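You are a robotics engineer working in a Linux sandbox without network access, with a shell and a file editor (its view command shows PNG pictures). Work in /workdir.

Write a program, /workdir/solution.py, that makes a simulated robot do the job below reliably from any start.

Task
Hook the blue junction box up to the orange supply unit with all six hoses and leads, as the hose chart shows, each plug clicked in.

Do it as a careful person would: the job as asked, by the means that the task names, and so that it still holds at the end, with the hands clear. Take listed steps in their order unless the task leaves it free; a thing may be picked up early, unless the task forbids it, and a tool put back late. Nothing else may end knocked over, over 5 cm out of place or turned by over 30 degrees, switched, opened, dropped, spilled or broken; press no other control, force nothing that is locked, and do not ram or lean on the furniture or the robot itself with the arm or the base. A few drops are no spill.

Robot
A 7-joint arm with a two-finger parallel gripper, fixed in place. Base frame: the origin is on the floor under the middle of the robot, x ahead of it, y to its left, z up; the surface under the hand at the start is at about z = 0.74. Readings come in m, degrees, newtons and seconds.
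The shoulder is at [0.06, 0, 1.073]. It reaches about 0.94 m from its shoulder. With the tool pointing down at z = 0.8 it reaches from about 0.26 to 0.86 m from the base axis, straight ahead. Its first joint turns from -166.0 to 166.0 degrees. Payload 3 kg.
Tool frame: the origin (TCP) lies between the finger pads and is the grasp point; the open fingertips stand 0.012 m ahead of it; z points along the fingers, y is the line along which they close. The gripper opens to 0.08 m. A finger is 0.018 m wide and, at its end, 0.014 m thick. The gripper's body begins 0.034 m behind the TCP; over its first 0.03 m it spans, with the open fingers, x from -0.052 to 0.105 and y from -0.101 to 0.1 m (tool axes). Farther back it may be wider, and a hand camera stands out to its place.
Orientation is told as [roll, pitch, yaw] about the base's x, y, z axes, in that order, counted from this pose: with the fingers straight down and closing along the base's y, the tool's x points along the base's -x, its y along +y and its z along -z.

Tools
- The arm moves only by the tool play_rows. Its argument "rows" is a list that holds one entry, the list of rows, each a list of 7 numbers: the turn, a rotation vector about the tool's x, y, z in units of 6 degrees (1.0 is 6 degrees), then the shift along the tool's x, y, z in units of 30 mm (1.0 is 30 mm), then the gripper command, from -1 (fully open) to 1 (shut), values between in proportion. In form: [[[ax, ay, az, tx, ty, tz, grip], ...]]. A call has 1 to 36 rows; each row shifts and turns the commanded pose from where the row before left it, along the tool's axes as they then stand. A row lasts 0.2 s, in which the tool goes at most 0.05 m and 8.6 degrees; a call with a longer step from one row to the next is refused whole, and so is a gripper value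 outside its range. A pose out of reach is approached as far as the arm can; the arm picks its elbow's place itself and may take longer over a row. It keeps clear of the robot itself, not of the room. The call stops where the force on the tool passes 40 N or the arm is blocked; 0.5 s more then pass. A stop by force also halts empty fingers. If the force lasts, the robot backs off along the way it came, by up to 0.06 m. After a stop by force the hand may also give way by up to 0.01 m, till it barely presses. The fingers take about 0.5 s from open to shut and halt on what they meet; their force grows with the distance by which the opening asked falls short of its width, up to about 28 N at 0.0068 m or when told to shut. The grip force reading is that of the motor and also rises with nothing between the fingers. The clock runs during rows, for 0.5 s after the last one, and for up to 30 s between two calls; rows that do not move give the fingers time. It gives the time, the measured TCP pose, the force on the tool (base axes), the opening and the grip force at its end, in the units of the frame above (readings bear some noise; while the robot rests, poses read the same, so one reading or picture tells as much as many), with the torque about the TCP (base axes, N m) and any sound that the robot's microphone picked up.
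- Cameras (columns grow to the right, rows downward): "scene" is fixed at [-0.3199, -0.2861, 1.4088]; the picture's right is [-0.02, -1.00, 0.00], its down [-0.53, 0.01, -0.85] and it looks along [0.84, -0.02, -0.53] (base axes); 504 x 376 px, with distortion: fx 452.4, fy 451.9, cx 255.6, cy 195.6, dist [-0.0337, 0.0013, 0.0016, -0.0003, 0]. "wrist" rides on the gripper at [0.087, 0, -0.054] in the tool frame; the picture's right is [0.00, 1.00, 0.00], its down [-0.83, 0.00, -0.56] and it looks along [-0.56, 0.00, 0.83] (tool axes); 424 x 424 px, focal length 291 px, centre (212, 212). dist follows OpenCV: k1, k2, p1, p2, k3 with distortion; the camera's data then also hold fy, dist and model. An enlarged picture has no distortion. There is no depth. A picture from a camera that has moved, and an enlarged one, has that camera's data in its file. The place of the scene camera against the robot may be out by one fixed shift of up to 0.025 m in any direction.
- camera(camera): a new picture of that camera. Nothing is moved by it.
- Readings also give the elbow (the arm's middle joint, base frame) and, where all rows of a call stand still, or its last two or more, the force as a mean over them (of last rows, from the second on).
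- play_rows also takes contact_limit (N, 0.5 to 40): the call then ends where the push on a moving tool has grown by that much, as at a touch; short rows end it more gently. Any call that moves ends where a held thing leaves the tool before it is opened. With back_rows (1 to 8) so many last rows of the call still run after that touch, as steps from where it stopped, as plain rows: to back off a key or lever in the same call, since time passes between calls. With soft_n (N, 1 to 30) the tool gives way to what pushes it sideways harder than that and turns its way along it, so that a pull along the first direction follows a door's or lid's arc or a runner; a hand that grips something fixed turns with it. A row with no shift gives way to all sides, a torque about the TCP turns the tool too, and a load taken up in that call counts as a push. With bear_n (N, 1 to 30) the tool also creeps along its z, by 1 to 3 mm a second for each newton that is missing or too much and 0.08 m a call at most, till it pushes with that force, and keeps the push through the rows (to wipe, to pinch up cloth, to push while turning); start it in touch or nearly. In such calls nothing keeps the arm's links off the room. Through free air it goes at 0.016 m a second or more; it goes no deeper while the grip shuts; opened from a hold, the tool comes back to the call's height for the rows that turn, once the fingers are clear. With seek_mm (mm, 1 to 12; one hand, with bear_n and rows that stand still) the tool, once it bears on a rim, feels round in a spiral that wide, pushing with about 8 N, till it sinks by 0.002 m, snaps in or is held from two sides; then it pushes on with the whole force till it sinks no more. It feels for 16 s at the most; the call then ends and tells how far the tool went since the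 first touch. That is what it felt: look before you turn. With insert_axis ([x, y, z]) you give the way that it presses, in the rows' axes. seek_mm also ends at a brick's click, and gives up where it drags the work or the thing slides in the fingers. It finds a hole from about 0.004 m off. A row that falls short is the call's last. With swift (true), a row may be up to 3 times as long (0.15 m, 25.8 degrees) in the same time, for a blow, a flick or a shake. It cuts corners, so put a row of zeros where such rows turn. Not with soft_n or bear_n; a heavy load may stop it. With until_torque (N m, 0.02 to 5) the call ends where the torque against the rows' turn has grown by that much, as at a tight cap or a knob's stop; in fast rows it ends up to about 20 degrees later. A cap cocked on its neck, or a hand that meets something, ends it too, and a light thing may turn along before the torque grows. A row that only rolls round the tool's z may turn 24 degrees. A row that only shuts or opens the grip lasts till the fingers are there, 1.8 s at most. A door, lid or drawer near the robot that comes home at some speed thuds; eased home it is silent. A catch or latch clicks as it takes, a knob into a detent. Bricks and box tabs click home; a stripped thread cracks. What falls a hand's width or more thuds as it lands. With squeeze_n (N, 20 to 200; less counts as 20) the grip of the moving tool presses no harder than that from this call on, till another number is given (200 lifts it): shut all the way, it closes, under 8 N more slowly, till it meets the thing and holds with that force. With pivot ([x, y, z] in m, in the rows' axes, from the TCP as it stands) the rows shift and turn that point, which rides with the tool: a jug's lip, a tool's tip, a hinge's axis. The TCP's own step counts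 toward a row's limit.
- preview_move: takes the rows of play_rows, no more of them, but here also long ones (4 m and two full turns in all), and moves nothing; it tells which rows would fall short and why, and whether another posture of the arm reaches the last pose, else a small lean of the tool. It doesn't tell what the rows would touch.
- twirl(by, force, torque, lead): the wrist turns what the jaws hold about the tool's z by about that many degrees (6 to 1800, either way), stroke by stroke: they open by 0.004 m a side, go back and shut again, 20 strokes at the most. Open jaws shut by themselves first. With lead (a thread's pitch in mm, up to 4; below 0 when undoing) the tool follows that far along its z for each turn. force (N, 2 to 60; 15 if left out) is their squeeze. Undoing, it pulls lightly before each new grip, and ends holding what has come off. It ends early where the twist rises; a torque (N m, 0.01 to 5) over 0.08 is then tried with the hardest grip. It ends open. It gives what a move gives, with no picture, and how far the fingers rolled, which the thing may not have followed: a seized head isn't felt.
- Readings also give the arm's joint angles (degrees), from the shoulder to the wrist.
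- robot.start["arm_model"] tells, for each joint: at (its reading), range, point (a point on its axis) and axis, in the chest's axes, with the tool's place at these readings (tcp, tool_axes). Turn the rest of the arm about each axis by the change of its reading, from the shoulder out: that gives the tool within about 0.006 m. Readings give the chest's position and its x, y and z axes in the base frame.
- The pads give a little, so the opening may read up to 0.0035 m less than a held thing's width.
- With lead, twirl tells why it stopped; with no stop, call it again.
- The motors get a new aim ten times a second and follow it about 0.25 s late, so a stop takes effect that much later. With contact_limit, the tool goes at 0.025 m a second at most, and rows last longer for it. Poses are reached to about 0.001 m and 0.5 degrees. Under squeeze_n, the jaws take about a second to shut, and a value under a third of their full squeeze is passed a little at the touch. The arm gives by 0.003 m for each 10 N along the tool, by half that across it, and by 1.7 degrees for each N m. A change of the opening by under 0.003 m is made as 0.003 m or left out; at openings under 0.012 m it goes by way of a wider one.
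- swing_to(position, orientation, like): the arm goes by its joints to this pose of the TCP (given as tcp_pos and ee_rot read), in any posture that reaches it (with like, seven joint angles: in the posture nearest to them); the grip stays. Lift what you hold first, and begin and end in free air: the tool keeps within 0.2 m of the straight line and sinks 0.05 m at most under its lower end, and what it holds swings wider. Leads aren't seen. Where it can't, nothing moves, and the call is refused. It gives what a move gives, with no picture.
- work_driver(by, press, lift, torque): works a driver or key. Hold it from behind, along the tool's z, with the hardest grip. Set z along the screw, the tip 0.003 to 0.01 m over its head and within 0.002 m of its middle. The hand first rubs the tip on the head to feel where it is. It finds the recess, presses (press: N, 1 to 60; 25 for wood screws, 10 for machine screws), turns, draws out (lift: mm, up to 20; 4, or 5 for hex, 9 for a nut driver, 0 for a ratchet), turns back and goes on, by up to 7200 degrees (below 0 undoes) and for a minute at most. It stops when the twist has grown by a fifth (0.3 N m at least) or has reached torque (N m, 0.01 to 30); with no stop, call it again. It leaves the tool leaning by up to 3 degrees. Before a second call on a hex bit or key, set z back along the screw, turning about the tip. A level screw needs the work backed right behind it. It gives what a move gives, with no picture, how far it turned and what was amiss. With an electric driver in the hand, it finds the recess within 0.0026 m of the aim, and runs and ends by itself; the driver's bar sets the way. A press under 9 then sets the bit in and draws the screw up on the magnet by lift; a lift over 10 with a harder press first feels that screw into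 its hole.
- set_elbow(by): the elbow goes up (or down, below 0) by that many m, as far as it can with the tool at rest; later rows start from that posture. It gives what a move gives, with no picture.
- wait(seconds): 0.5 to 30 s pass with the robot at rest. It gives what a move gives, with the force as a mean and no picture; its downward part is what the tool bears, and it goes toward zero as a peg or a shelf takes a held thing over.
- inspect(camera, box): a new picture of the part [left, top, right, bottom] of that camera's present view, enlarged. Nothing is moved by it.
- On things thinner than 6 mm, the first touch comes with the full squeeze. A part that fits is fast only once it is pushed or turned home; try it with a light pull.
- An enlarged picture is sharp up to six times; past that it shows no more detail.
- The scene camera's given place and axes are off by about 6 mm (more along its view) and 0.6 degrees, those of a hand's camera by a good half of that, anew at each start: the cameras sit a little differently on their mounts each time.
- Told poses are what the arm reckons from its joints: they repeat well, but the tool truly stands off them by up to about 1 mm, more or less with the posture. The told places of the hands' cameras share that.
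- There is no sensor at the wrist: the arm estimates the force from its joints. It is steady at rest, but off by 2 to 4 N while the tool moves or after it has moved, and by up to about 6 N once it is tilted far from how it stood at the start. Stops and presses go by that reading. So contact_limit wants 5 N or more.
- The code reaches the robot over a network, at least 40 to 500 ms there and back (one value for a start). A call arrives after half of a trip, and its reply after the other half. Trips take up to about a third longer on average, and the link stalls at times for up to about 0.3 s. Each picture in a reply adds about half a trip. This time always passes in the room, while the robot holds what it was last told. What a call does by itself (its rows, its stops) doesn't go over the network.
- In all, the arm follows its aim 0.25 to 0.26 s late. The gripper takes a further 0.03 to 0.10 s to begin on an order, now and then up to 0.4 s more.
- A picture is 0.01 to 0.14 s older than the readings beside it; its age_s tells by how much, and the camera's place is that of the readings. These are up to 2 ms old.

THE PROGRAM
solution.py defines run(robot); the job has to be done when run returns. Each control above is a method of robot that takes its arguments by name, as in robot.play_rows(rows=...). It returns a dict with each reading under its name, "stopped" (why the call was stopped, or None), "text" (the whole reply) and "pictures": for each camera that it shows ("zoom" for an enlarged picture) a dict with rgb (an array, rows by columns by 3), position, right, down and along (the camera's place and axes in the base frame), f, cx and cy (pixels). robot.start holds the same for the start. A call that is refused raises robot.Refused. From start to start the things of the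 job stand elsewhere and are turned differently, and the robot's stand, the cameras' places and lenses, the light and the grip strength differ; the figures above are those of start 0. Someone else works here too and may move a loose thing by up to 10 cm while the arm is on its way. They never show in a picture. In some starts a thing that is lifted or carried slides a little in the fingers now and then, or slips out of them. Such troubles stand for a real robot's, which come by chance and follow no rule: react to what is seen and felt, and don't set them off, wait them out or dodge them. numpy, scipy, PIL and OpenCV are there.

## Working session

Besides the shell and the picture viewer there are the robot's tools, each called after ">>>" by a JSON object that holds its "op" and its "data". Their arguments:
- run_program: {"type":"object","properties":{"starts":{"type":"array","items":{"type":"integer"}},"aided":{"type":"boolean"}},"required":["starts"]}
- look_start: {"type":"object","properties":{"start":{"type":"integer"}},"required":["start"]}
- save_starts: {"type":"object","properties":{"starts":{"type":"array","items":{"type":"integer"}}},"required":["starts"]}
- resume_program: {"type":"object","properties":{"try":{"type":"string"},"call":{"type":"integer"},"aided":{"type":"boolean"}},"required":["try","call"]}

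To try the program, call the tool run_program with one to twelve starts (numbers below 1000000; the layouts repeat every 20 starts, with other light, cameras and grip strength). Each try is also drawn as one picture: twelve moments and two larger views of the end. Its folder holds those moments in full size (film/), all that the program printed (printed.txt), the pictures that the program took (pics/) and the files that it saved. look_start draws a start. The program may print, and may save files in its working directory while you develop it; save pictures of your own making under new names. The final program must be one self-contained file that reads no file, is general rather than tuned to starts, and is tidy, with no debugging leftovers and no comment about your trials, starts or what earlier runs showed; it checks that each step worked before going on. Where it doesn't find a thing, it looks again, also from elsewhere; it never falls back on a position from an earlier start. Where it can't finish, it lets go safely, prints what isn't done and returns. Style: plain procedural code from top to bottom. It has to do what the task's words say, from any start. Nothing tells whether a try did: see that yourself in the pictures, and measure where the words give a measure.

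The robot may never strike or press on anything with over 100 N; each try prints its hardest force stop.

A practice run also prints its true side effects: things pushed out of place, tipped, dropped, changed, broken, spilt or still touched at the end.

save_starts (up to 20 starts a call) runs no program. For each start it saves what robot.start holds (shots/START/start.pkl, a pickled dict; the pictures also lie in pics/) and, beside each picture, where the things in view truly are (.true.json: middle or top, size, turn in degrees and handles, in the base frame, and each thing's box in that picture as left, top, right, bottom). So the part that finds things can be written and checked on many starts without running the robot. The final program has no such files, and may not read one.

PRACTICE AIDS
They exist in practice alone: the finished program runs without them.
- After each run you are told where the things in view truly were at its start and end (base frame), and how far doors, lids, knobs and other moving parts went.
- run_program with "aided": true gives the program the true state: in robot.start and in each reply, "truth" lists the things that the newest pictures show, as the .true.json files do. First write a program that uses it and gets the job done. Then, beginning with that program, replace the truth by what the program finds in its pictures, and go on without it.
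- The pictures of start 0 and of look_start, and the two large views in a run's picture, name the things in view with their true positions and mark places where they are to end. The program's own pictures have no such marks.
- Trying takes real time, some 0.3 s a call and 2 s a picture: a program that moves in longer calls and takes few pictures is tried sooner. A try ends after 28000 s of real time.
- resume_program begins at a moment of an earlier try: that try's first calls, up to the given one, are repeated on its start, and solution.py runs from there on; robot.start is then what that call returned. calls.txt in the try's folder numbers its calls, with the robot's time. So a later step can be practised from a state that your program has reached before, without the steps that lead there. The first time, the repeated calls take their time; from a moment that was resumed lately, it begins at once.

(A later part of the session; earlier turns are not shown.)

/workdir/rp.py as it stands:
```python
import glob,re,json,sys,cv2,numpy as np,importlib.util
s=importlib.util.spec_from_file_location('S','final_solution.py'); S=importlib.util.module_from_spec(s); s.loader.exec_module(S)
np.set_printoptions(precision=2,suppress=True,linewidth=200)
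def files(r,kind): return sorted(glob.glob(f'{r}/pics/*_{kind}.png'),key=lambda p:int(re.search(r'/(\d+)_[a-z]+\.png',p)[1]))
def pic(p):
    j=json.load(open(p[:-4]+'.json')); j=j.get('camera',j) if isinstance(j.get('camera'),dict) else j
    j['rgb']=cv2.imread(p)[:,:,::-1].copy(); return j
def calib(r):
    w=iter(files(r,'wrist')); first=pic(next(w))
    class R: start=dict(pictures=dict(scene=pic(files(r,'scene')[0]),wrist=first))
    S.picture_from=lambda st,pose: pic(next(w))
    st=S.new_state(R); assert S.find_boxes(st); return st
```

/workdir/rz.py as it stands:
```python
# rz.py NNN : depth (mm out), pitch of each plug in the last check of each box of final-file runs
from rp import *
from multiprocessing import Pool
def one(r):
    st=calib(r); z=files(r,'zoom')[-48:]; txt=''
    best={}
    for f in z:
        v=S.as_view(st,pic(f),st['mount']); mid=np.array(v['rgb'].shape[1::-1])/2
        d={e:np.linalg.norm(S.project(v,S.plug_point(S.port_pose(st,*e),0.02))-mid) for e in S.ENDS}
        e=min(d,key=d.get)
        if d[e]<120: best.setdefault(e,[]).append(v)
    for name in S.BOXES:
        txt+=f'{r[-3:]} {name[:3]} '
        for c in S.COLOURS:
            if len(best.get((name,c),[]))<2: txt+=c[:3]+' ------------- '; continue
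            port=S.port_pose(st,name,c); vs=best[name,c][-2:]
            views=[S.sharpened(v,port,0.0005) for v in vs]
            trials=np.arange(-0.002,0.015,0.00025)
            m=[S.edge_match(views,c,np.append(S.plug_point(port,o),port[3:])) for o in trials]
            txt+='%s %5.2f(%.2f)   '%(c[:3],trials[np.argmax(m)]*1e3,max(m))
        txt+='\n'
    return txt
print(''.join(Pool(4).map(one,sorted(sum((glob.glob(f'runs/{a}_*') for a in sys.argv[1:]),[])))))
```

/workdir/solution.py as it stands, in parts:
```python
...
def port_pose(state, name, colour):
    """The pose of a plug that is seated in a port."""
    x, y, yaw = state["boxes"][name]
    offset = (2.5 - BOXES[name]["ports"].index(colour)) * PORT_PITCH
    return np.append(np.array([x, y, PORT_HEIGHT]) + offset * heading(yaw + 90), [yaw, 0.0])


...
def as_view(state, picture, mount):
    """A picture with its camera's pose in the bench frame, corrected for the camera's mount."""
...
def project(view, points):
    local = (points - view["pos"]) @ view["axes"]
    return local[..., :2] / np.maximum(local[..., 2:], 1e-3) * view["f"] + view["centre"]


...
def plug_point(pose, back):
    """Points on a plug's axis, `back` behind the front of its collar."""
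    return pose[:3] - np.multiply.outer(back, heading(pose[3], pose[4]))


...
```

>>> {"op": "run_program", "data": {"starts": [260,261,262,263,264,265,266,267,268,269,270,271], "aided": false}}

```text
start 260: the program ran to its end; ended at 1703 s after 862 calls; force stops 0; side effects: none; picture: runs/040_start260/film.png
truly, at the start (base frame, m): white air hose middle [0.481, -0.281, 0.744]; white plug middle [0.655, -0.047, 0.748], turned -37.0 degrees; white plug middle [0.308, -0.515, 0.748], turned -37.0 degrees; yellow gas hose middle [0.477, -0.045, 0.744]; yellow plug middle [0.689, 0.155, 0.748], turned -46.0 degrees; yellow plug middle [0.267, -0.246, 0.748], turned -46.0 degrees; green control lead middle [0.596, -0.318, 0.746]; green plug middle [0.795, -0.107, 0.756], turned -32.0 degrees; green plug middle [0.386, -0.52, 0.75], turned -45.0 degrees; blue water hose middle [0.473, -0.119, 0.744]; blue plug middle [0.679, 0.087, 0.748], turned -45.0 degrees; blue plug middle [0.267, -0.326, 0.748], turned -45.0 degrees; red water hose middle [0.651, -0.217, 0.744]; red plug middle [0.883, -0.04, 0.748], turned -56.0 degrees; red plug middle [0.42, -0.396, 0.748], turned -52.0 degrees; black welding lead middle [0.506, -0.152, 0.745]
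truly, at the end (base frame, m): white air hose middle [0.648, -0.135, 0.773]; white plug middle [0.87, -0.044, 0.795], turned -132.0 degrees; white plug middle [0.555, -0.358, 0.795], turned 45.0 degrees; yellow gas hose middle [0.62, -0.109, 0.768]; yellow plug middle [0.831, -0.083, 0.794], turned -131.0 degrees; yellow plug middle [0.595, -0.319, 0.794], turned 49.0 degrees; green control lead middle [0.566, -0.214, 0.77]; green plug middle [0.789, -0.12, 0.795], turned -134.0 degrees; green plug middle [0.474, -0.435, 0.795], turned 45.0 degrees; blue water hose middle [0.541, -0.188, 0.771]; blue plug middle [0.752, -0.162, 0.795], turned -134.0 degrees; blue plug middle [0.516, -0.398, 0.795], turned 45.0 degrees; red water hose middle [0.49, -0.291, 0.775]; red plug middle [0.712, -0.202, 0.795], turned -134.0 degrees; red plug middle [0.397, -0.517, 0.795], turned 45.0 degrees; black welding lead middle [0.457, -0.262, 0.765]
A yellow plug slipped out of the fingers.
A blue plug slipped out of the fingers.
All six hoses are connected at both ends.

start 261: the program ran to its end; ended at 1236 s after 700 calls; force stops 0; side effects: none; picture: runs/040_start261/film.png
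truly, at the start (base frame, m): white air hose middle [0.53, 0.197, 0.744]; white plug middle [0.533, 0.488, 0.748], turned -1.0 degrees; white plug middle [0.527, -0.094, 0.748], turned -1.0 degrees; yellow gas hose middle [0.364, 0.263, 0.744]; yellow plug middle [0.375, 0.554, 0.748], turned -2.0 degrees; yellow plug middle [0.354, -0.028, 0.748], turned -2.0 degrees; green control lead middle [0.606, 0.221, 0.746]; green plug middle [0.615, 0.512, 0.75], turned 0.0 degrees; green plug middle [0.615, -0.07, 0.751], turned 1.0 degrees; blue water hose middle [0.418, 0.2, 0.744]; blue plug middle [0.419, 0.492, 0.748], turned 0.0 degrees; blue plug middle [0.419, -0.091, 0.748], turned 0.0 degrees; red water hose middle [0.63, 0.089, 0.744]; red plug middle [0.632, 0.378, 0.748], turned 6.0 degrees; red plug middle [0.621, -0.201, 0.748], turned 0.0 degrees; black welding lead middle [0.465, 0.2, 0.745]
truly, at the end (base frame, m): white air hose middle [0.552, 0.313, 0.775]; white plug middle [0.646, 0.534, 0.795], turned -87.0 degrees; white plug middle [0.646, 0.09, 0.795], turned 89.0 degrees; yellow gas hose middle [0.515, 0.312, 0.769]; yellow plug middle [0.646, 0.479, 0.795], turned -89.0 degrees; yellow plug middle [0.646, 0.146, 0.795], turned 90.0 degrees; green control lead middle [0.549, 0.199, 0.773]; green plug middle [0.643, 0.423, 0.795], turned -90.0 degrees; green plug middle [0.643, -0.022, 0.795], turned 90.0 degrees; blue water hose middle [0.516, 0.2, 0.771]; blue plug middle [0.646, 0.367, 0.795], turned -89.0 degrees; blue plug middle [0.646, 0.033, 0.795], turned 90.0 degrees; red water hose middle [0.556, 0.088, 0.774]; red plug middle [0.646, 0.31, 0.795], turned 92.0 degrees; red plug middle [0.646, -0.134, 0.795], turned 88.0 degrees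; black welding lead middle [0.508, 0.087, 0.765]
The black plug at the supply box does not look fully home.
All six hoses are connected at both ends.

start 262: the program ran to its end; ended at 1942 s after 990 calls; force stops 0; side effects: none; picture: runs/040_start262/film.png
truly, at the start (base frame, m): white air hose middle [0.554, 0.263, 0.744]; white plug middle [0.578, 0.554, 0.748], turned -5.0 degrees; white plug middle [0.53, -0.027, 0.748], turned -5.0 degrees; yellow gas hose middle [0.362, 0.249, 0.744]; yellow plug middle [0.356, 0.54, 0.748], turned 1.0 degrees; yellow plug middle [0.368, -0.042, 0.748], turned 1.0 degrees; green control lead middle [0.613, 0.15, 0.744]; green plug middle [0.603, 0.442, 0.75], turned 1.0 degrees; green plug middle [0.629, -0.142, 0.75], turned 6.0 degrees; blue water hose middle [0.413, 0.218, 0.744]; blue plug middle [0.413, 0.51, 0.748], turned 0.0 degrees; blue plug middle [0.414, -0.073, 0.748], turned 0.0 degrees; red water hose middle [0.641, 0.297, 0.744]; red plug middle [0.629, 0.589, 0.748], turned 0.0 degrees; red plug middle [0.656, 0.006, 0.748], turned 2.0 degrees; black welding lead middle [0.465, 0.25, 0.745]
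truly, at the end (base frame, m): white air hose middle [0.574, 0.358, 0.774]; white plug middle [0.646, 0.584, 0.795], turned 90.0 degrees; white plug middle [0.646, 0.14, 0.795], turned 89.0 degrees; yellow gas hose middle [0.514, 0.356, 0.772]; yellow plug middle [0.646, 0.528, 0.795], turned -89.0 degrees; yellow plug middle [0.646, 0.195, 0.795], turned 93.0 degrees; green control lead middle [0.549, 0.25, 0.769]; green plug middle [0.642, 0.472, 0.795], turned -86.0 degrees; green plug middle [0.643, 0.028, 0.795], turned 90.0 degrees; blue water hose middle [0.516, 0.251, 0.772]; blue plug middle [0.646, 0.417, 0.795], turned -89.0 degrees; blue plug middle [0.646, 0.083, 0.795], turned 91.0 degrees; red water hose middle [0.552, 0.138, 0.771]; red plug middle [0.646, 0.36, 0.795], turned -88.0 degrees; red plug middle [0.646, -0.084, 0.795], turned 90.0 degrees; black welding lead middle [0.508, 0.137, 0.765]
The green plug at the supply box does not look fully home.
All six hoses are connected at both ends.

start 263: the program ran to its end; ended at 1380 s after 740 calls; force stops 0; side effects: none; picture: runs/040_start263/film.png
truly, at the start (base frame, m): white air hose middle [0.641, 0.134, 0.747]; white plug middle [0.674, 0.412, 0.748], turned 4.0 degrees; white plug middle [0.489, -0.098, 0.75], turned -57.0 degrees; yellow gas hose middle [0.433, 0.151, 0.744]; yellow plug middle [0.456, 0.441, 0.748], turned -4.0 degrees; yellow plug middle [0.411, -0.139, 0.748], turned -4.0 degrees; green control lead middle [0.665, 0.016, 0.744]; green plug middle [0.645, 0.307, 0.75], turned 3.0 degrees; green plug middle [0.678, -0.275, 0.75], turned -2.0 degrees; blue water hose middle [0.466, 0.066, 0.744]; blue plug middle [0.466, 0.358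, 0.748], turned 0.0 degrees; blue plug middle [0.469, -0.225, 0.748], turned 3.0 degrees; red water hose middle [0.57, -0.013, 0.744]; red plug middle [0.609, 0.276, 0.748], turned -8.0 degrees; red plug middle [0.53, -0.301, 0.748], turned -8.0 degrees; black welding lead middle [0.515, 0.1, 0.745]
truly, at the end (base frame, m): white air hose middle [0.604, 0.214, 0.77]; white plug middle [0.696, 0.434, 0.795], turned -86.0 degrees; white plug middle [0.696, -0.01, 0.795], turned 89.0 degrees; yellow gas hose middle [0.566, 0.21, 0.77]; yellow plug middle [0.696, 0.379, 0.795], turned -89.0 degrees; yellow plug middle [0.696, 0.045, 0.795], turned 90.0 degrees; green control lead middle [0.598, 0.1, 0.772]; green plug middle [0.693, 0.322, 0.795], turned -88.0 degrees; green plug middle [0.693, -0.122, 0.795], turned 89.0 degrees; blue water hose middle [0.565, 0.1, 0.773]; blue plug middle [0.696, 0.267, 0.795], turned -89.0 degrees; blue plug middle [0.696, -0.067, 0.795], turned 91.0 degrees; red water hose middle [0.602, -0.01, 0.777]; red plug middle [0.696, 0.211, 0.795], turned -89.0 degrees; red plug middle [0.696, -0.234, 0.795], turned 90.0 degrees; black welding lead middle [0.558, -0.013, 0.768]
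A white plug slipped out of the fingers.
All six hoses are connected at both ends.

start 264: the program ran to its end; ended at 1258 s after 701 calls; force stops 0; side effects: none; picture: runs/040_start264/film.png
truly, at the start (base frame, m): white air hose middle [0.527, -0.293, 0.744]; white plug middle [0.732, -0.087, 0.748], turned -46.0 degrees; white plug middle [0.324, -0.502, 0.748], turned -44.0 degrees; yellow gas hose middle [0.335, -0.252, 0.744]; yellow plug middle [0.542, -0.048, 0.748], turned -45.0 degrees; yellow plug middle [0.128, -0.457, 0.748], turned -45.0 degrees; green control lead middle [0.529, -0.442, 0.745]; green plug middle [0.74, -0.241, 0.75], turned -52.0 degrees; green plug middle [0.327, -0.653, 0.75], turned -47.0 degrees; blue water hose middle [0.562, -0.193, 0.744]; blue plug middle [0.787, -0.01, 0.748], turned -42.0 degrees; blue plug middle [0.317, -0.348, 0.748], turned -57.0 degrees; red water hose middle [0.451, -0.414, 0.744]; red plug middle [0.664, -0.214, 0.748], turned -47.0 degrees; red plug middle [0.238, -0.612, 0.748], turned -47.0 degrees; black welding lead middle [0.472, -0.26, 0.747]
truly, at the end (base frame, m): white air hose middle [0.612, -0.239, 0.777]; white plug middle [0.835, -0.15, 0.795], turned -133.0 degrees; white plug middle [0.52, -0.464, 0.795], turned -138.0 degrees; yellow gas hose middle [0.584, -0.215, 0.77]; yellow plug middle [0.795, -0.189, 0.795], turned -134.0 degrees; yellow plug middle [0.559, -0.425, 0.795], turned 47.0 degrees; green control lead middle [0.531, -0.32, 0.77]; green plug middle [0.754, -0.226, 0.795], turned -134.0 degrees; green plug middle [0.439, -0.541, 0.795], turned 45.0 degrees; blue water hose middle [0.506, -0.294, 0.772]; blue plug middle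 [0.716, -0.268, 0.795], turned -135.0 degrees; blue plug middle [0.481, -0.504, 0.795], turned 45.0 degrees; red water hose middle [0.454, -0.398, 0.775]; red plug middle [0.677, -0.308, 0.795], turned -133.0 degrees; red plug middle [0.362, -0.623, 0.795], turned 45.0 degrees; black welding lead middle [0.421, -0.368, 0.766]
All six hoses are connected at both ends.

start 265: the program ran to its end; ended at 1903 s after 810 calls; force stops 0; side effects: none; picture: runs/040_start265/film.png
truly, at the start (base frame, m): white air hose middle [0.569, 0.039, 0.744]; white plug middle [0.606, 0.326, 0.748], turned 0.0 degrees; white plug middle [0.528, -0.247, 0.748], turned 1.0 degrees; yellow gas hose middle [0.471, 0.167, 0.744]; yellow plug middle [0.465, 0.458, 0.748], turned 1.0 degrees; yellow plug middle [0.476, -0.123, 0.748], turned 1.0 degrees; green control lead middle [0.72, 0.19, 0.744]; green plug middle [0.704, 0.482, 0.75], turned 3.0 degrees; green plug middle [0.735, -0.101, 0.75], turned 3.0 degrees; blue water hose middle [0.557, 0.027, 0.745]; blue plug middle [0.518, 0.315, 0.748], turned 8.0 degrees; blue plug middle [0.601, -0.26, 0.748], turned 9.0 degrees; red water hose middle [0.657, 0.129, 0.744]; red plug middle [0.659, 0.42, 0.748], turned -1.0 degrees; red plug middle [0.653, -0.163, 0.748], turned -1.0 degrees; black welding lead middle [0.552, 0.15, 0.748]
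truly, at the end (base frame, m): white air hose middle [0.652, 0.266, 0.776]; white plug middle [0.746, 0.485, 0.795], turned -88.0 degrees; white plug middle [0.746, 0.04, 0.795], turned 88.0 degrees; yellow gas hose middle [0.615, 0.262, 0.77]; yellow plug middle [0.746, 0.429, 0.795], turned -89.0 degrees; yellow plug middle [0.746, 0.096, 0.795], turned 89.0 degrees; green control lead middle [0.652, 0.149, 0.77]; green plug middle [0.743, 0.373, 0.795], turned -89.0 degrees; green plug middle [0.743, -0.072, 0.795], turned 90.0 degrees; blue water hose middle [0.615, 0.15, 0.771]; blue plug middle [0.746, 0.317, 0.795], turned -88.0 degrees; blue plug middle [0.746, -0.017, 0.795], turned 90.0 degrees; red water hose middle [0.653, 0.04, 0.774]; red plug middle [0.746, 0.261, 0.795], turned -89.0 degrees; red plug middle [0.746, -0.184, 0.795], turned 90.0 degrees; black welding lead middle [0.608, 0.038, 0.766]
All six hoses are connected at both ends.

start 266: the program ran to its end; ended at 1592 s after 791 calls; force stops 0; side effects: none; picture: runs/040_start266/film.png
truly, at the start (base frame, m): white air hose middle [0.563, 0.2, 0.744]; white plug middle [0.563, 0.491, 0.748], turned 0.0 degrees; white plug middle [0.563, -0.091, 0.748], turned 0.0 degrees; yellow gas hose middle [0.411, 0.175, 0.744]; yellow plug middle [0.408, 0.466, 0.748], turned 1.0 degrees; yellow plug middle [0.414, -0.116, 0.748], turned 1.0 degrees; green control lead middle [0.677, 0.127, 0.744]; green plug middle [0.69, 0.419, 0.75], turned -3.0 degrees; green plug middle [0.664, -0.165, 0.75], turned -3.0 degrees; blue water hose middle [0.467, 0.209, 0.744]; blue plug middle [0.466, 0.501, 0.748], turned 0.0 degrees; blue plug middle [0.469, -0.082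, 0.748], turned 0.0 degrees; red water hose middle [0.617, 0.156, 0.744]; red plug middle [0.615, 0.448, 0.748], turned 0.0 degrees; red plug middle [0.617, -0.135, 0.748], turned 0.0 degrees; black welding lead middle [0.515, 0.2, 0.745]
truly, at the end (base frame, m): white air hose middle [0.603, 0.313, 0.775]; white plug middle [0.696, 0.534, 0.795], turned -87.0 degrees; white plug middle [0.696, 0.089, 0.795], turned 90.0 degrees; yellow gas hose middle [0.565, 0.31, 0.77]; yellow plug middle [0.696, 0.479, 0.795], turned -89.0 degrees; yellow plug middle [0.696, 0.145, 0.795], turned 91.0 degrees; green control lead middle [0.602, 0.199, 0.77]; green plug middle [0.693, 0.423, 0.795], turned -89.0 degrees; green plug middle [0.693, -0.023, 0.795], turned 90.0 degrees; blue water hose middle [0.565, 0.199, 0.773]; blue plug middle [0.696, 0.367, 0.795], turned -89.0 degrees; blue plug middle [0.696, 0.033, 0.795], turned 90.0 degrees; red water hose middle [0.603, 0.088, 0.772]; red plug middle [0.696, 0.31, 0.795], turned -89.0 degrees; red plug middle [0.696, -0.135, 0.795], turned -91.0 degrees; black welding lead middle [0.558, 0.089, 0.77]
A green plug slipped out of the fingers.
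A red plug slipped out of the fingers.
All six hoses are connected at both ends.

start 267: the program ran to its end; ended at 1181 s after 617 calls; force stops 0; side effects: none; picture: runs/040_start267/film.png
truly, at the start (base frame, m): white air hose middle [0.574, 0.296, 0.744]; white plug middle [0.583, 0.587, 0.748], turned -2.0 degrees; white plug middle [0.565, 0.005, 0.748], turned -2.0 degrees; yellow gas hose middle [0.423, 0.231, 0.744]; yellow plug middle [0.429, 0.522, 0.748], turned -1.0 degrees; yellow plug middle [0.417, -0.06, 0.748], turned -1.0 degrees; green control lead middle [0.646, 0.157, 0.746]; green plug middle [0.62, 0.449, 0.75], turned 3.0 degrees; green plug middle [0.668, -0.133, 0.75], turned 3.0 degrees; blue water hose middle [0.469, 0.25, 0.744]; blue plug middle [0.469, 0.542, 0.748], turned 0.0 degrees; blue plug middle [0.469, -0.042, 0.748], turned 0.0 degrees; red water hose middle [0.645, 0.313, 0.744]; red plug middle [0.681, 0.603, 0.748], turned -5.0 degrees; red plug middle [0.612, 0.024, 0.748], turned -3.0 degrees; black welding lead middle [0.515, 0.25, 0.745]
truly, at the end (base frame, m): white air hose middle [0.602, 0.364, 0.777]; white plug middle [0.696, 0.585, 0.795], turned -88.0 degrees; white plug middle [0.696, 0.14, 0.795], turned 90.0 degrees; yellow gas hose middle [0.565, 0.361, 0.771]; yellow plug middle [0.696, 0.529, 0.795], turned -89.0 degrees; yellow plug middle [0.696, 0.195, 0.795], turned 89.0 degrees; green control lead middle [0.601, 0.249, 0.771]; green plug middle [0.693, 0.473, 0.795], turned -89.0 degrees; green plug middle [0.693, 0.027, 0.795], turned 90.0 degrees; blue water hose middle [0.565, 0.25, 0.773]; blue plug middle [0.696, 0.417, 0.795], turned -90.0 degrees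; blue plug middle [0.696, 0.083, 0.795], turned 90.0 degrees; red water hose middle [0.602, 0.14, 0.775]; red plug middle [0.696, 0.36, 0.795], turned -88.0 degrees; red plug middle [0.696, -0.084, 0.795], turned 89.0 degrees; black welding lead middle [0.557, 0.137, 0.767]
All six hoses are connected at both ends.

start 268: the program ran to its end; ended at 1283 s after 737 calls; force stops 1, the hardest at 41 N; side effects: none; picture: runs/040_start268/film.png
truly, at the start (base frame, m): white air hose middle [0.571, 0.153, 0.744]; white plug middle [0.566, 0.444, 0.748], turned 1.0 degrees; white plug middle [0.577, -0.138, 0.748], turned 1.0 degrees; yellow gas hose middle [0.409, 0.211, 0.744]; yellow plug middle [0.41, 0.502, 0.748], turned 0.0 degrees; yellow plug middle [0.409, -0.08, 0.748], turned 0.0 degrees; green control lead middle [0.665, 0.058, 0.744]; green plug middle [0.691, 0.349, 0.75], turned -5.0 degrees; green plug middle [0.638, -0.232, 0.75], turned -5.0 degrees; blue water hose middle [0.469, 0.15, 0.744]; blue plug middle [0.469, 0.442, 0.748], turned 0.0 degrees; blue plug middle [0.469, -0.142, 0.748], turned 0.0 degrees; red water hose middle [0.619, 0.189, 0.744]; red plug middle [0.616, 0.48, 0.748], turned 1.0 degrees; red plug middle [0.622, -0.103, 0.748], turned 1.0 degrees; black welding lead middle [0.515, 0.15, 0.745]
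truly, at the end (base frame, m): white air hose middle [0.603, 0.264, 0.776]; white plug middle [0.696, 0.484, 0.795], turned -88.0 degrees; white plug middle [0.696, 0.04, 0.795], turned 90.0 degrees; yellow gas hose middle [0.565, 0.261, 0.769]; yellow plug middle [0.696, 0.429, 0.795], turned -88.0 degrees; yellow plug middle [0.696, 0.095, 0.795], turned 91.0 degrees; green control lead middle [0.601, 0.153, 0.769]; green plug middle [0.693, 0.373, 0.795], turned 90.0 degrees; green plug middle [0.693, -0.072, 0.795], turned 88.0 degrees; blue water hose middle [0.566, 0.149, 0.771]; blue plug middle [0.696, 0.317, 0.795], turned -90.0 degrees; blue plug middle [0.696, -0.017, 0.795], turned 91.0 degrees; red water hose middle [0.602, 0.038, 0.772]; red plug middle [0.696, 0.261, 0.795], turned -89.0 degrees; red plug middle [0.696, -0.184, 0.795], turned -93.0 degrees; black welding lead middle [0.558, 0.039, 0.766]
The green plug at the junction box does not look fully home.
The red plug at the junction box does not look fully home.
The black plug at the junction box does not look fully home.
All six hoses are connected at both ends.

start 269: the program ran to its end; ended at 2067 s after 1046 calls; force stops 1, the hardest at 40 N; side effects: none; picture: runs/040_start269/film.png
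truly, at the start (base frame, m): white air hose middle [0.563, 0.175, 0.744]; white plug middle [0.564, 0.466, 0.748], turned 0.0 degrees; white plug middle [0.563, -0.116, 0.748], turned 0.0 degrees; yellow gas hose middle [0.414, 0.245, 0.744]; yellow plug middle [0.4, 0.536, 0.748], turned 3.0 degrees; yellow plug middle [0.429, -0.045, 0.748], turned 3.0 degrees; green control lead middle [0.672, 0.081, 0.745]; green plug middle [0.698, 0.372, 0.751], turned -7.0 degrees; green plug middle [0.645, -0.209, 0.75], turned -2.0 degrees; blue water hose middle [0.473, 0.15, 0.744]; blue plug middle [0.471, 0.442, 0.748], turned 1.0 degrees; blue plug middle [0.477, -0.141, 0.748], turned 1.0 degrees; red water hose middle [0.643, 0.181, 0.745]; red plug middle [0.63, 0.471, 0.748], turned 4.0 degrees; red plug middle [0.686, -0.105, 0.748], turned 14.0 degrees; black welding lead middle [0.516, 0.276, 0.745]
truly, at the end (base frame, m): white air hose middle [0.613, 0.316, 0.773]; white plug middle [0.695, 0.534, 0.794], turned 91.0 degrees; white plug middle [0.696, 0.09, 0.794], turned 87.0 degrees; yellow gas hose middle [0.564, 0.312, 0.771]; yellow plug middle [0.696, 0.479, 0.795], turned -88.0 degrees; yellow plug middle [0.696, 0.146, 0.795], turned 90.0 degrees; green control lead middle [0.614, 0.202, 0.783]; green plug middle [0.693, 0.423, 0.795], turned 93.0 degrees; green plug middle [0.692, -0.022, 0.795], turned -94.0 degrees; blue water hose middle [0.565, 0.2, 0.777]; blue plug middle [0.696, 0.367, 0.795], turned -89.0 degrees; blue plug middle [0.696, 0.033, 0.795], turned 91.0 degrees; red water hose middle [0.613, 0.08, 0.782]; red plug middle [0.696, 0.31, 0.795], turned 94.0 degrees; red plug middle [0.696, -0.134, 0.795], turned 86.0 degrees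; black welding lead middle [0.557, 0.088, 0.77]
The white hose slipped out of the fingers.
The green plug at the supply box does not look fully home.
The green plug at the junction box does not look fully home.
All six hoses are connected at both ends.

start 270: the program ran to its end; ended at 1398 s after 664 calls; force stops 3, the hardest at 40 N; side effects: none; picture: runs/040_start270/film.png
truly, at the start (base frame, m): white air hose middle [0.605, -0.18, 0.744]; white plug middle [0.81, 0.026, 0.748], turned -45.0 degrees; white plug middle [0.4, -0.387, 0.748], turned -45.0 degrees; yellow gas hose middle [0.482, -0.114, 0.744]; yellow plug middle [0.675, 0.104, 0.748], turned -42.0 degrees; yellow plug middle [0.288, -0.332, 0.748], turned -42.0 degrees; green control lead middle [0.692, -0.285, 0.744]; green plug middle [0.906, -0.087, 0.75], turned -49.0 degrees; green plug middle [0.484, -0.49, 0.75], turned -46.0 degrees; blue water hose middle [0.505, -0.194, 0.744]; blue plug middle [0.688, 0.032, 0.748], turned -40.0 degrees; blue plug middle [0.311, -0.411, 0.748], turned -44.0 degrees; red water hose middle [0.651, -0.223, 0.744]; red plug middle [0.857, -0.016, 0.748], turned -45.0 degrees; red plug middle [0.445, -0.429, 0.748], turned -45.0 degrees; black welding lead middle [0.441, -0.221, 0.747]
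truly, at the end (base frame, m): white air hose middle [0.684, -0.167, 0.776]; white plug middle [0.906, -0.079, 0.795], turned -134.0 degrees; white plug middle [0.591, -0.393, 0.795], turned 45.0 degrees; yellow gas hose middle [0.655, -0.145, 0.769]; yellow plug middle [0.866, -0.118, 0.795], turned -134.0 degrees; yellow plug middle [0.63, -0.354, 0.795], turned 44.0 degrees; green control lead middle [0.601, -0.249, 0.77]; green plug middle [0.824, -0.156, 0.795], turned -133.0 degrees; green plug middle [0.509, -0.47, 0.794], turned 44.0 degrees; blue water hose middle [0.577, -0.223, 0.771]; blue plug middle [0.787, -0.198, 0.795], turned -133.0 degrees; blue plug middle [0.551, -0.434, 0.795], turned 46.0 degrees; red water hose middle [0.525, -0.329, 0.774]; red plug middle [0.747, -0.238, 0.795], turned -133.0 degrees; red plug middle [0.433, -0.552, 0.795], turned 44.0 degrees; black welding lead middle [0.491, -0.297, 0.764]
A yellow plug slipped out of the fingers.
The black plug at the supply box does not look fully home.
All six hoses are connected at both ends.

start 271: the program ran to its end; ended at 1425 s after 670 calls; force stops 0; side effects: none; picture: runs/040_start271/film.png
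truly, at the start (base frame, m): white air hose middle [0.612, 0.128, 0.744]; white plug middle [0.615, 0.419, 0.748], turned -1.0 degrees; white plug middle [0.608, -0.163, 0.748], turned -1.0 degrees; yellow gas hose middle [0.463, 0.153, 0.744]; yellow plug middle [0.462, 0.444, 0.748], turned 0.0 degrees; yellow plug middle [0.464, -0.138, 0.748], turned 0.0 degrees; green control lead middle [0.725, 0.048, 0.744]; green plug middle [0.712, 0.34, 0.75], turned 3.0 degrees; green plug middle [0.74, -0.244, 0.75], turned 7.0 degrees; blue water hose middle [0.559, 0.244, 0.744]; blue plug middle [0.618, 0.529, 0.748], turned -12.0 degrees; blue plug middle [0.501, -0.041, 0.748], turned -11.0 degrees; red water hose middle [0.692, 0.157, 0.744]; red plug middle [0.703, 0.449, 0.748], turned -2.0 degrees; red plug middle [0.679, -0.134, 0.748], turned -2.0 degrees; black welding lead middle [0.561, 0.094, 0.747]
truly, at the end (base frame, m): white air hose middle [0.653, 0.264, 0.776]; white plug middle [0.746, 0.484, 0.795], turned -88.0 degrees; white plug middle [0.746, 0.039, 0.795], turned 90.0 degrees; yellow gas hose middle [0.615, 0.261, 0.77]; yellow plug middle [0.746, 0.429, 0.795], turned -88.0 degrees; yellow plug middle [0.746, 0.095, 0.795], turned 91.0 degrees; green control lead middle [0.651, 0.149, 0.769]; green plug middle [0.743, 0.373, 0.795], turned -88.0 degrees; green plug middle [0.743, -0.073, 0.795], turned 90.0 degrees; blue water hose middle [0.615, 0.149, 0.772]; blue plug middle [0.746, 0.317, 0.795], turned -89.0 degrees; blue plug middle [0.746, -0.017, 0.795], turned 90.0 degrees; red water hose middle [0.653, 0.039, 0.775]; red plug middle [0.746, 0.26, 0.795], turned -88.0 degrees; red plug middle [0.746, -0.185, 0.795], turned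 90.0 degrees; black welding lead middle [0.606, 0.037, 0.766]
All six hoses are connected at both ends.
```

```bash
cd /workdir
cmp solution.py old/final_039.py && cmp solution.py runs/040_start271/solution.py && echo same; sed -i 's/\[-48:\]/[-96:]/' rz.py; python3 rz.py 040 | sed 's/   / /g; s/([0-9.]*)//g'
cat > eb.py <<'E'
from rp import *
from multiprocessing import Pool
def one(r):
    st=calib(r); out={}
    for f in files(r,'zoom')[-96:]:
        v=S.as_view(st,pic(f),st['mount']); mid=np.array(v['rgb'].shape[1::-1])/2
        for n in S.BOXES:
            if np.linalg.norm(S.project(v,S.plug_point(S.port_pose(st,n,'black'),0.02))-mid)<120: out[n]=f
    ims=[np.clip(255*(cv2.resize(cv2.imread(out[n])[40:-40,40:-40],(130,130),interpolation=cv2.INTER_AREA)/255.)**0.65,0,255).astype(np.uint8) for n in S.BOXES]
    cv2.putText(ims[0],r[-3:],(3,16),0,0.55,(0,255,255),2); return np.vstack(ims)
c=Pool(4).map(one,sorted(glob.glob('runs/039_*'))+sorted(glob.glob('runs/040_*')))
cv2.imwrite('v/m.png',np.vstack([np.hstack(c[:10]),np.hstack(c[10:])]))
E
python3 eb.py; ls runs/040_start269/film | tail -4
```

```text
same
260 sup gre -0.75 red -0.50 whi -0.50 bla -0.50 blu -0.50 yel  0.00 
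260 jun gre -0.75 red -0.75 whi -0.75 bla -0.75 blu -0.75 yel -0.25 
261 sup gre -0.50 red  0.25 whi -0.25 bla  1.00 blu  0.00 yel -0.25 
261 jun gre  0.00 red -0.25 whi -0.25 bla  0.00 blu  0.00 yel  0.00 
262 sup gre -0.25 red -0.25 whi -0.75 bla -0.25 blu -0.75 yel -0.75 
262 jun gre -0.25 red -0.25 whi -0.50 bla -0.75 blu -0.50 yel -0.25 
263 sup gre  0.25 red  0.25 whi  0.50 bla  0.25 blu  0.00 yel  0.00 
263 jun gre -0.25 red -0.50 whi -0.25 bla -0.50 blu -0.50 yel -0.50 
264 sup gre -0.25 red -0.25 whi -0.50 bla -0.25 blu -0.25 yel -0.25 
264 jun gre -1.25 red -1.25 whi -1.25 bla -1.25 blu -1.00 yel -0.75 
265 sup gre  0.25 red  0.25 whi  0.50 bla  0.25 blu  0.50 yel  0.50 
265 jun gre -0.25 red -0.50 whi  0.25 bla  0.00 blu  0.00 yel  0.25 
266 sup gre -1.00 red -0.75 whi -1.00 bla -0.50 blu -0.75 yel -0.75 
266 jun gre -1.00 red -1.25 whi -1.00 bla -1.00 blu -1.00 yel -0.75 
267 sup gre -1.00 red -0.50 whi -1.00 bla -0.25 blu -0.75 yel -1.00 
267 jun gre -1.25 red -1.00 whi -1.00 bla -1.00 blu -1.00 yel -1.00 
268 sup gre -0.25 red -0.25 whi -0.50 bla -0.25 blu -0.25 yel  0.00 
268 jun gre -1.00 red -1.25 whi -1.00 bla -0.75 blu -1.00 yel -0.75 
269 sup gre -0.75 red  0.00 whi -0.50 bla -0.50 blu -0.75 yel -0.75 
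269 jun gre -0.50 red -0.50 whi -0.25 bla -0.75 blu -0.75 yel -0.75 
270 sup gre -2.00 red -1.75 whi -2.00 bla -1.00 blu -1.75 yel -2.00 
270 jun gre  0.50 red  0.00 whi  0.00 bla  0.50 blu -0.25 yel -0.50 
271 sup gre -0.50 red -0.25 whi -0.75 bla  0.00 blu -0.50 yel -0.25 
271 jun gre -1.25 red -1.25 whi -1.25 bla -1.00 blu -1.25 yel -1.00 

08_1134s.png
09_1404s.png
10_1733s.png
11_2067s.png
```

View /workdir/v/m.png

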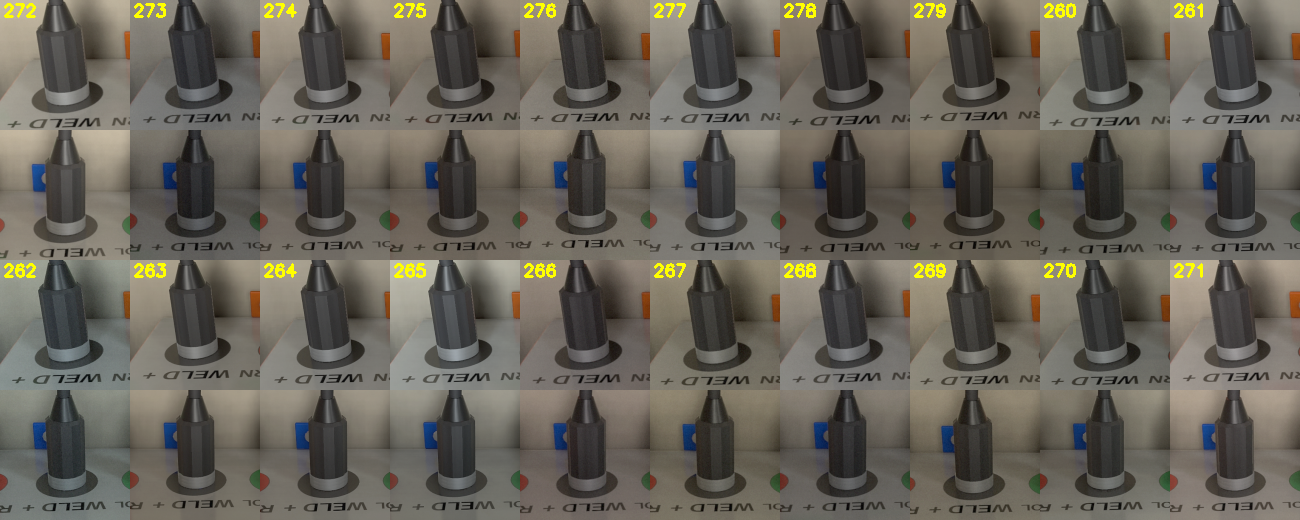

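View /workdir/runs/040_start269/film.png

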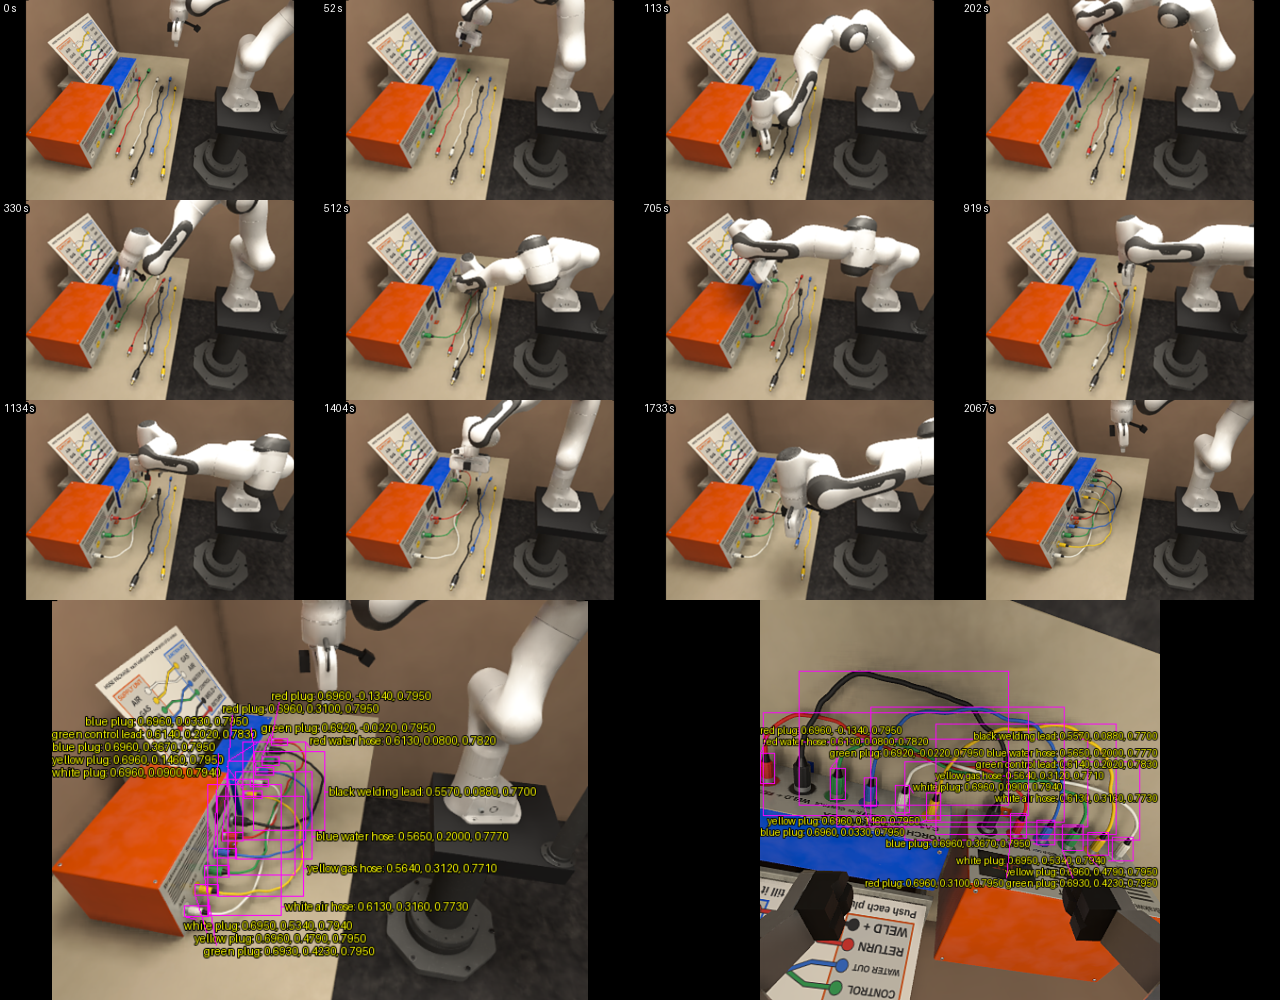

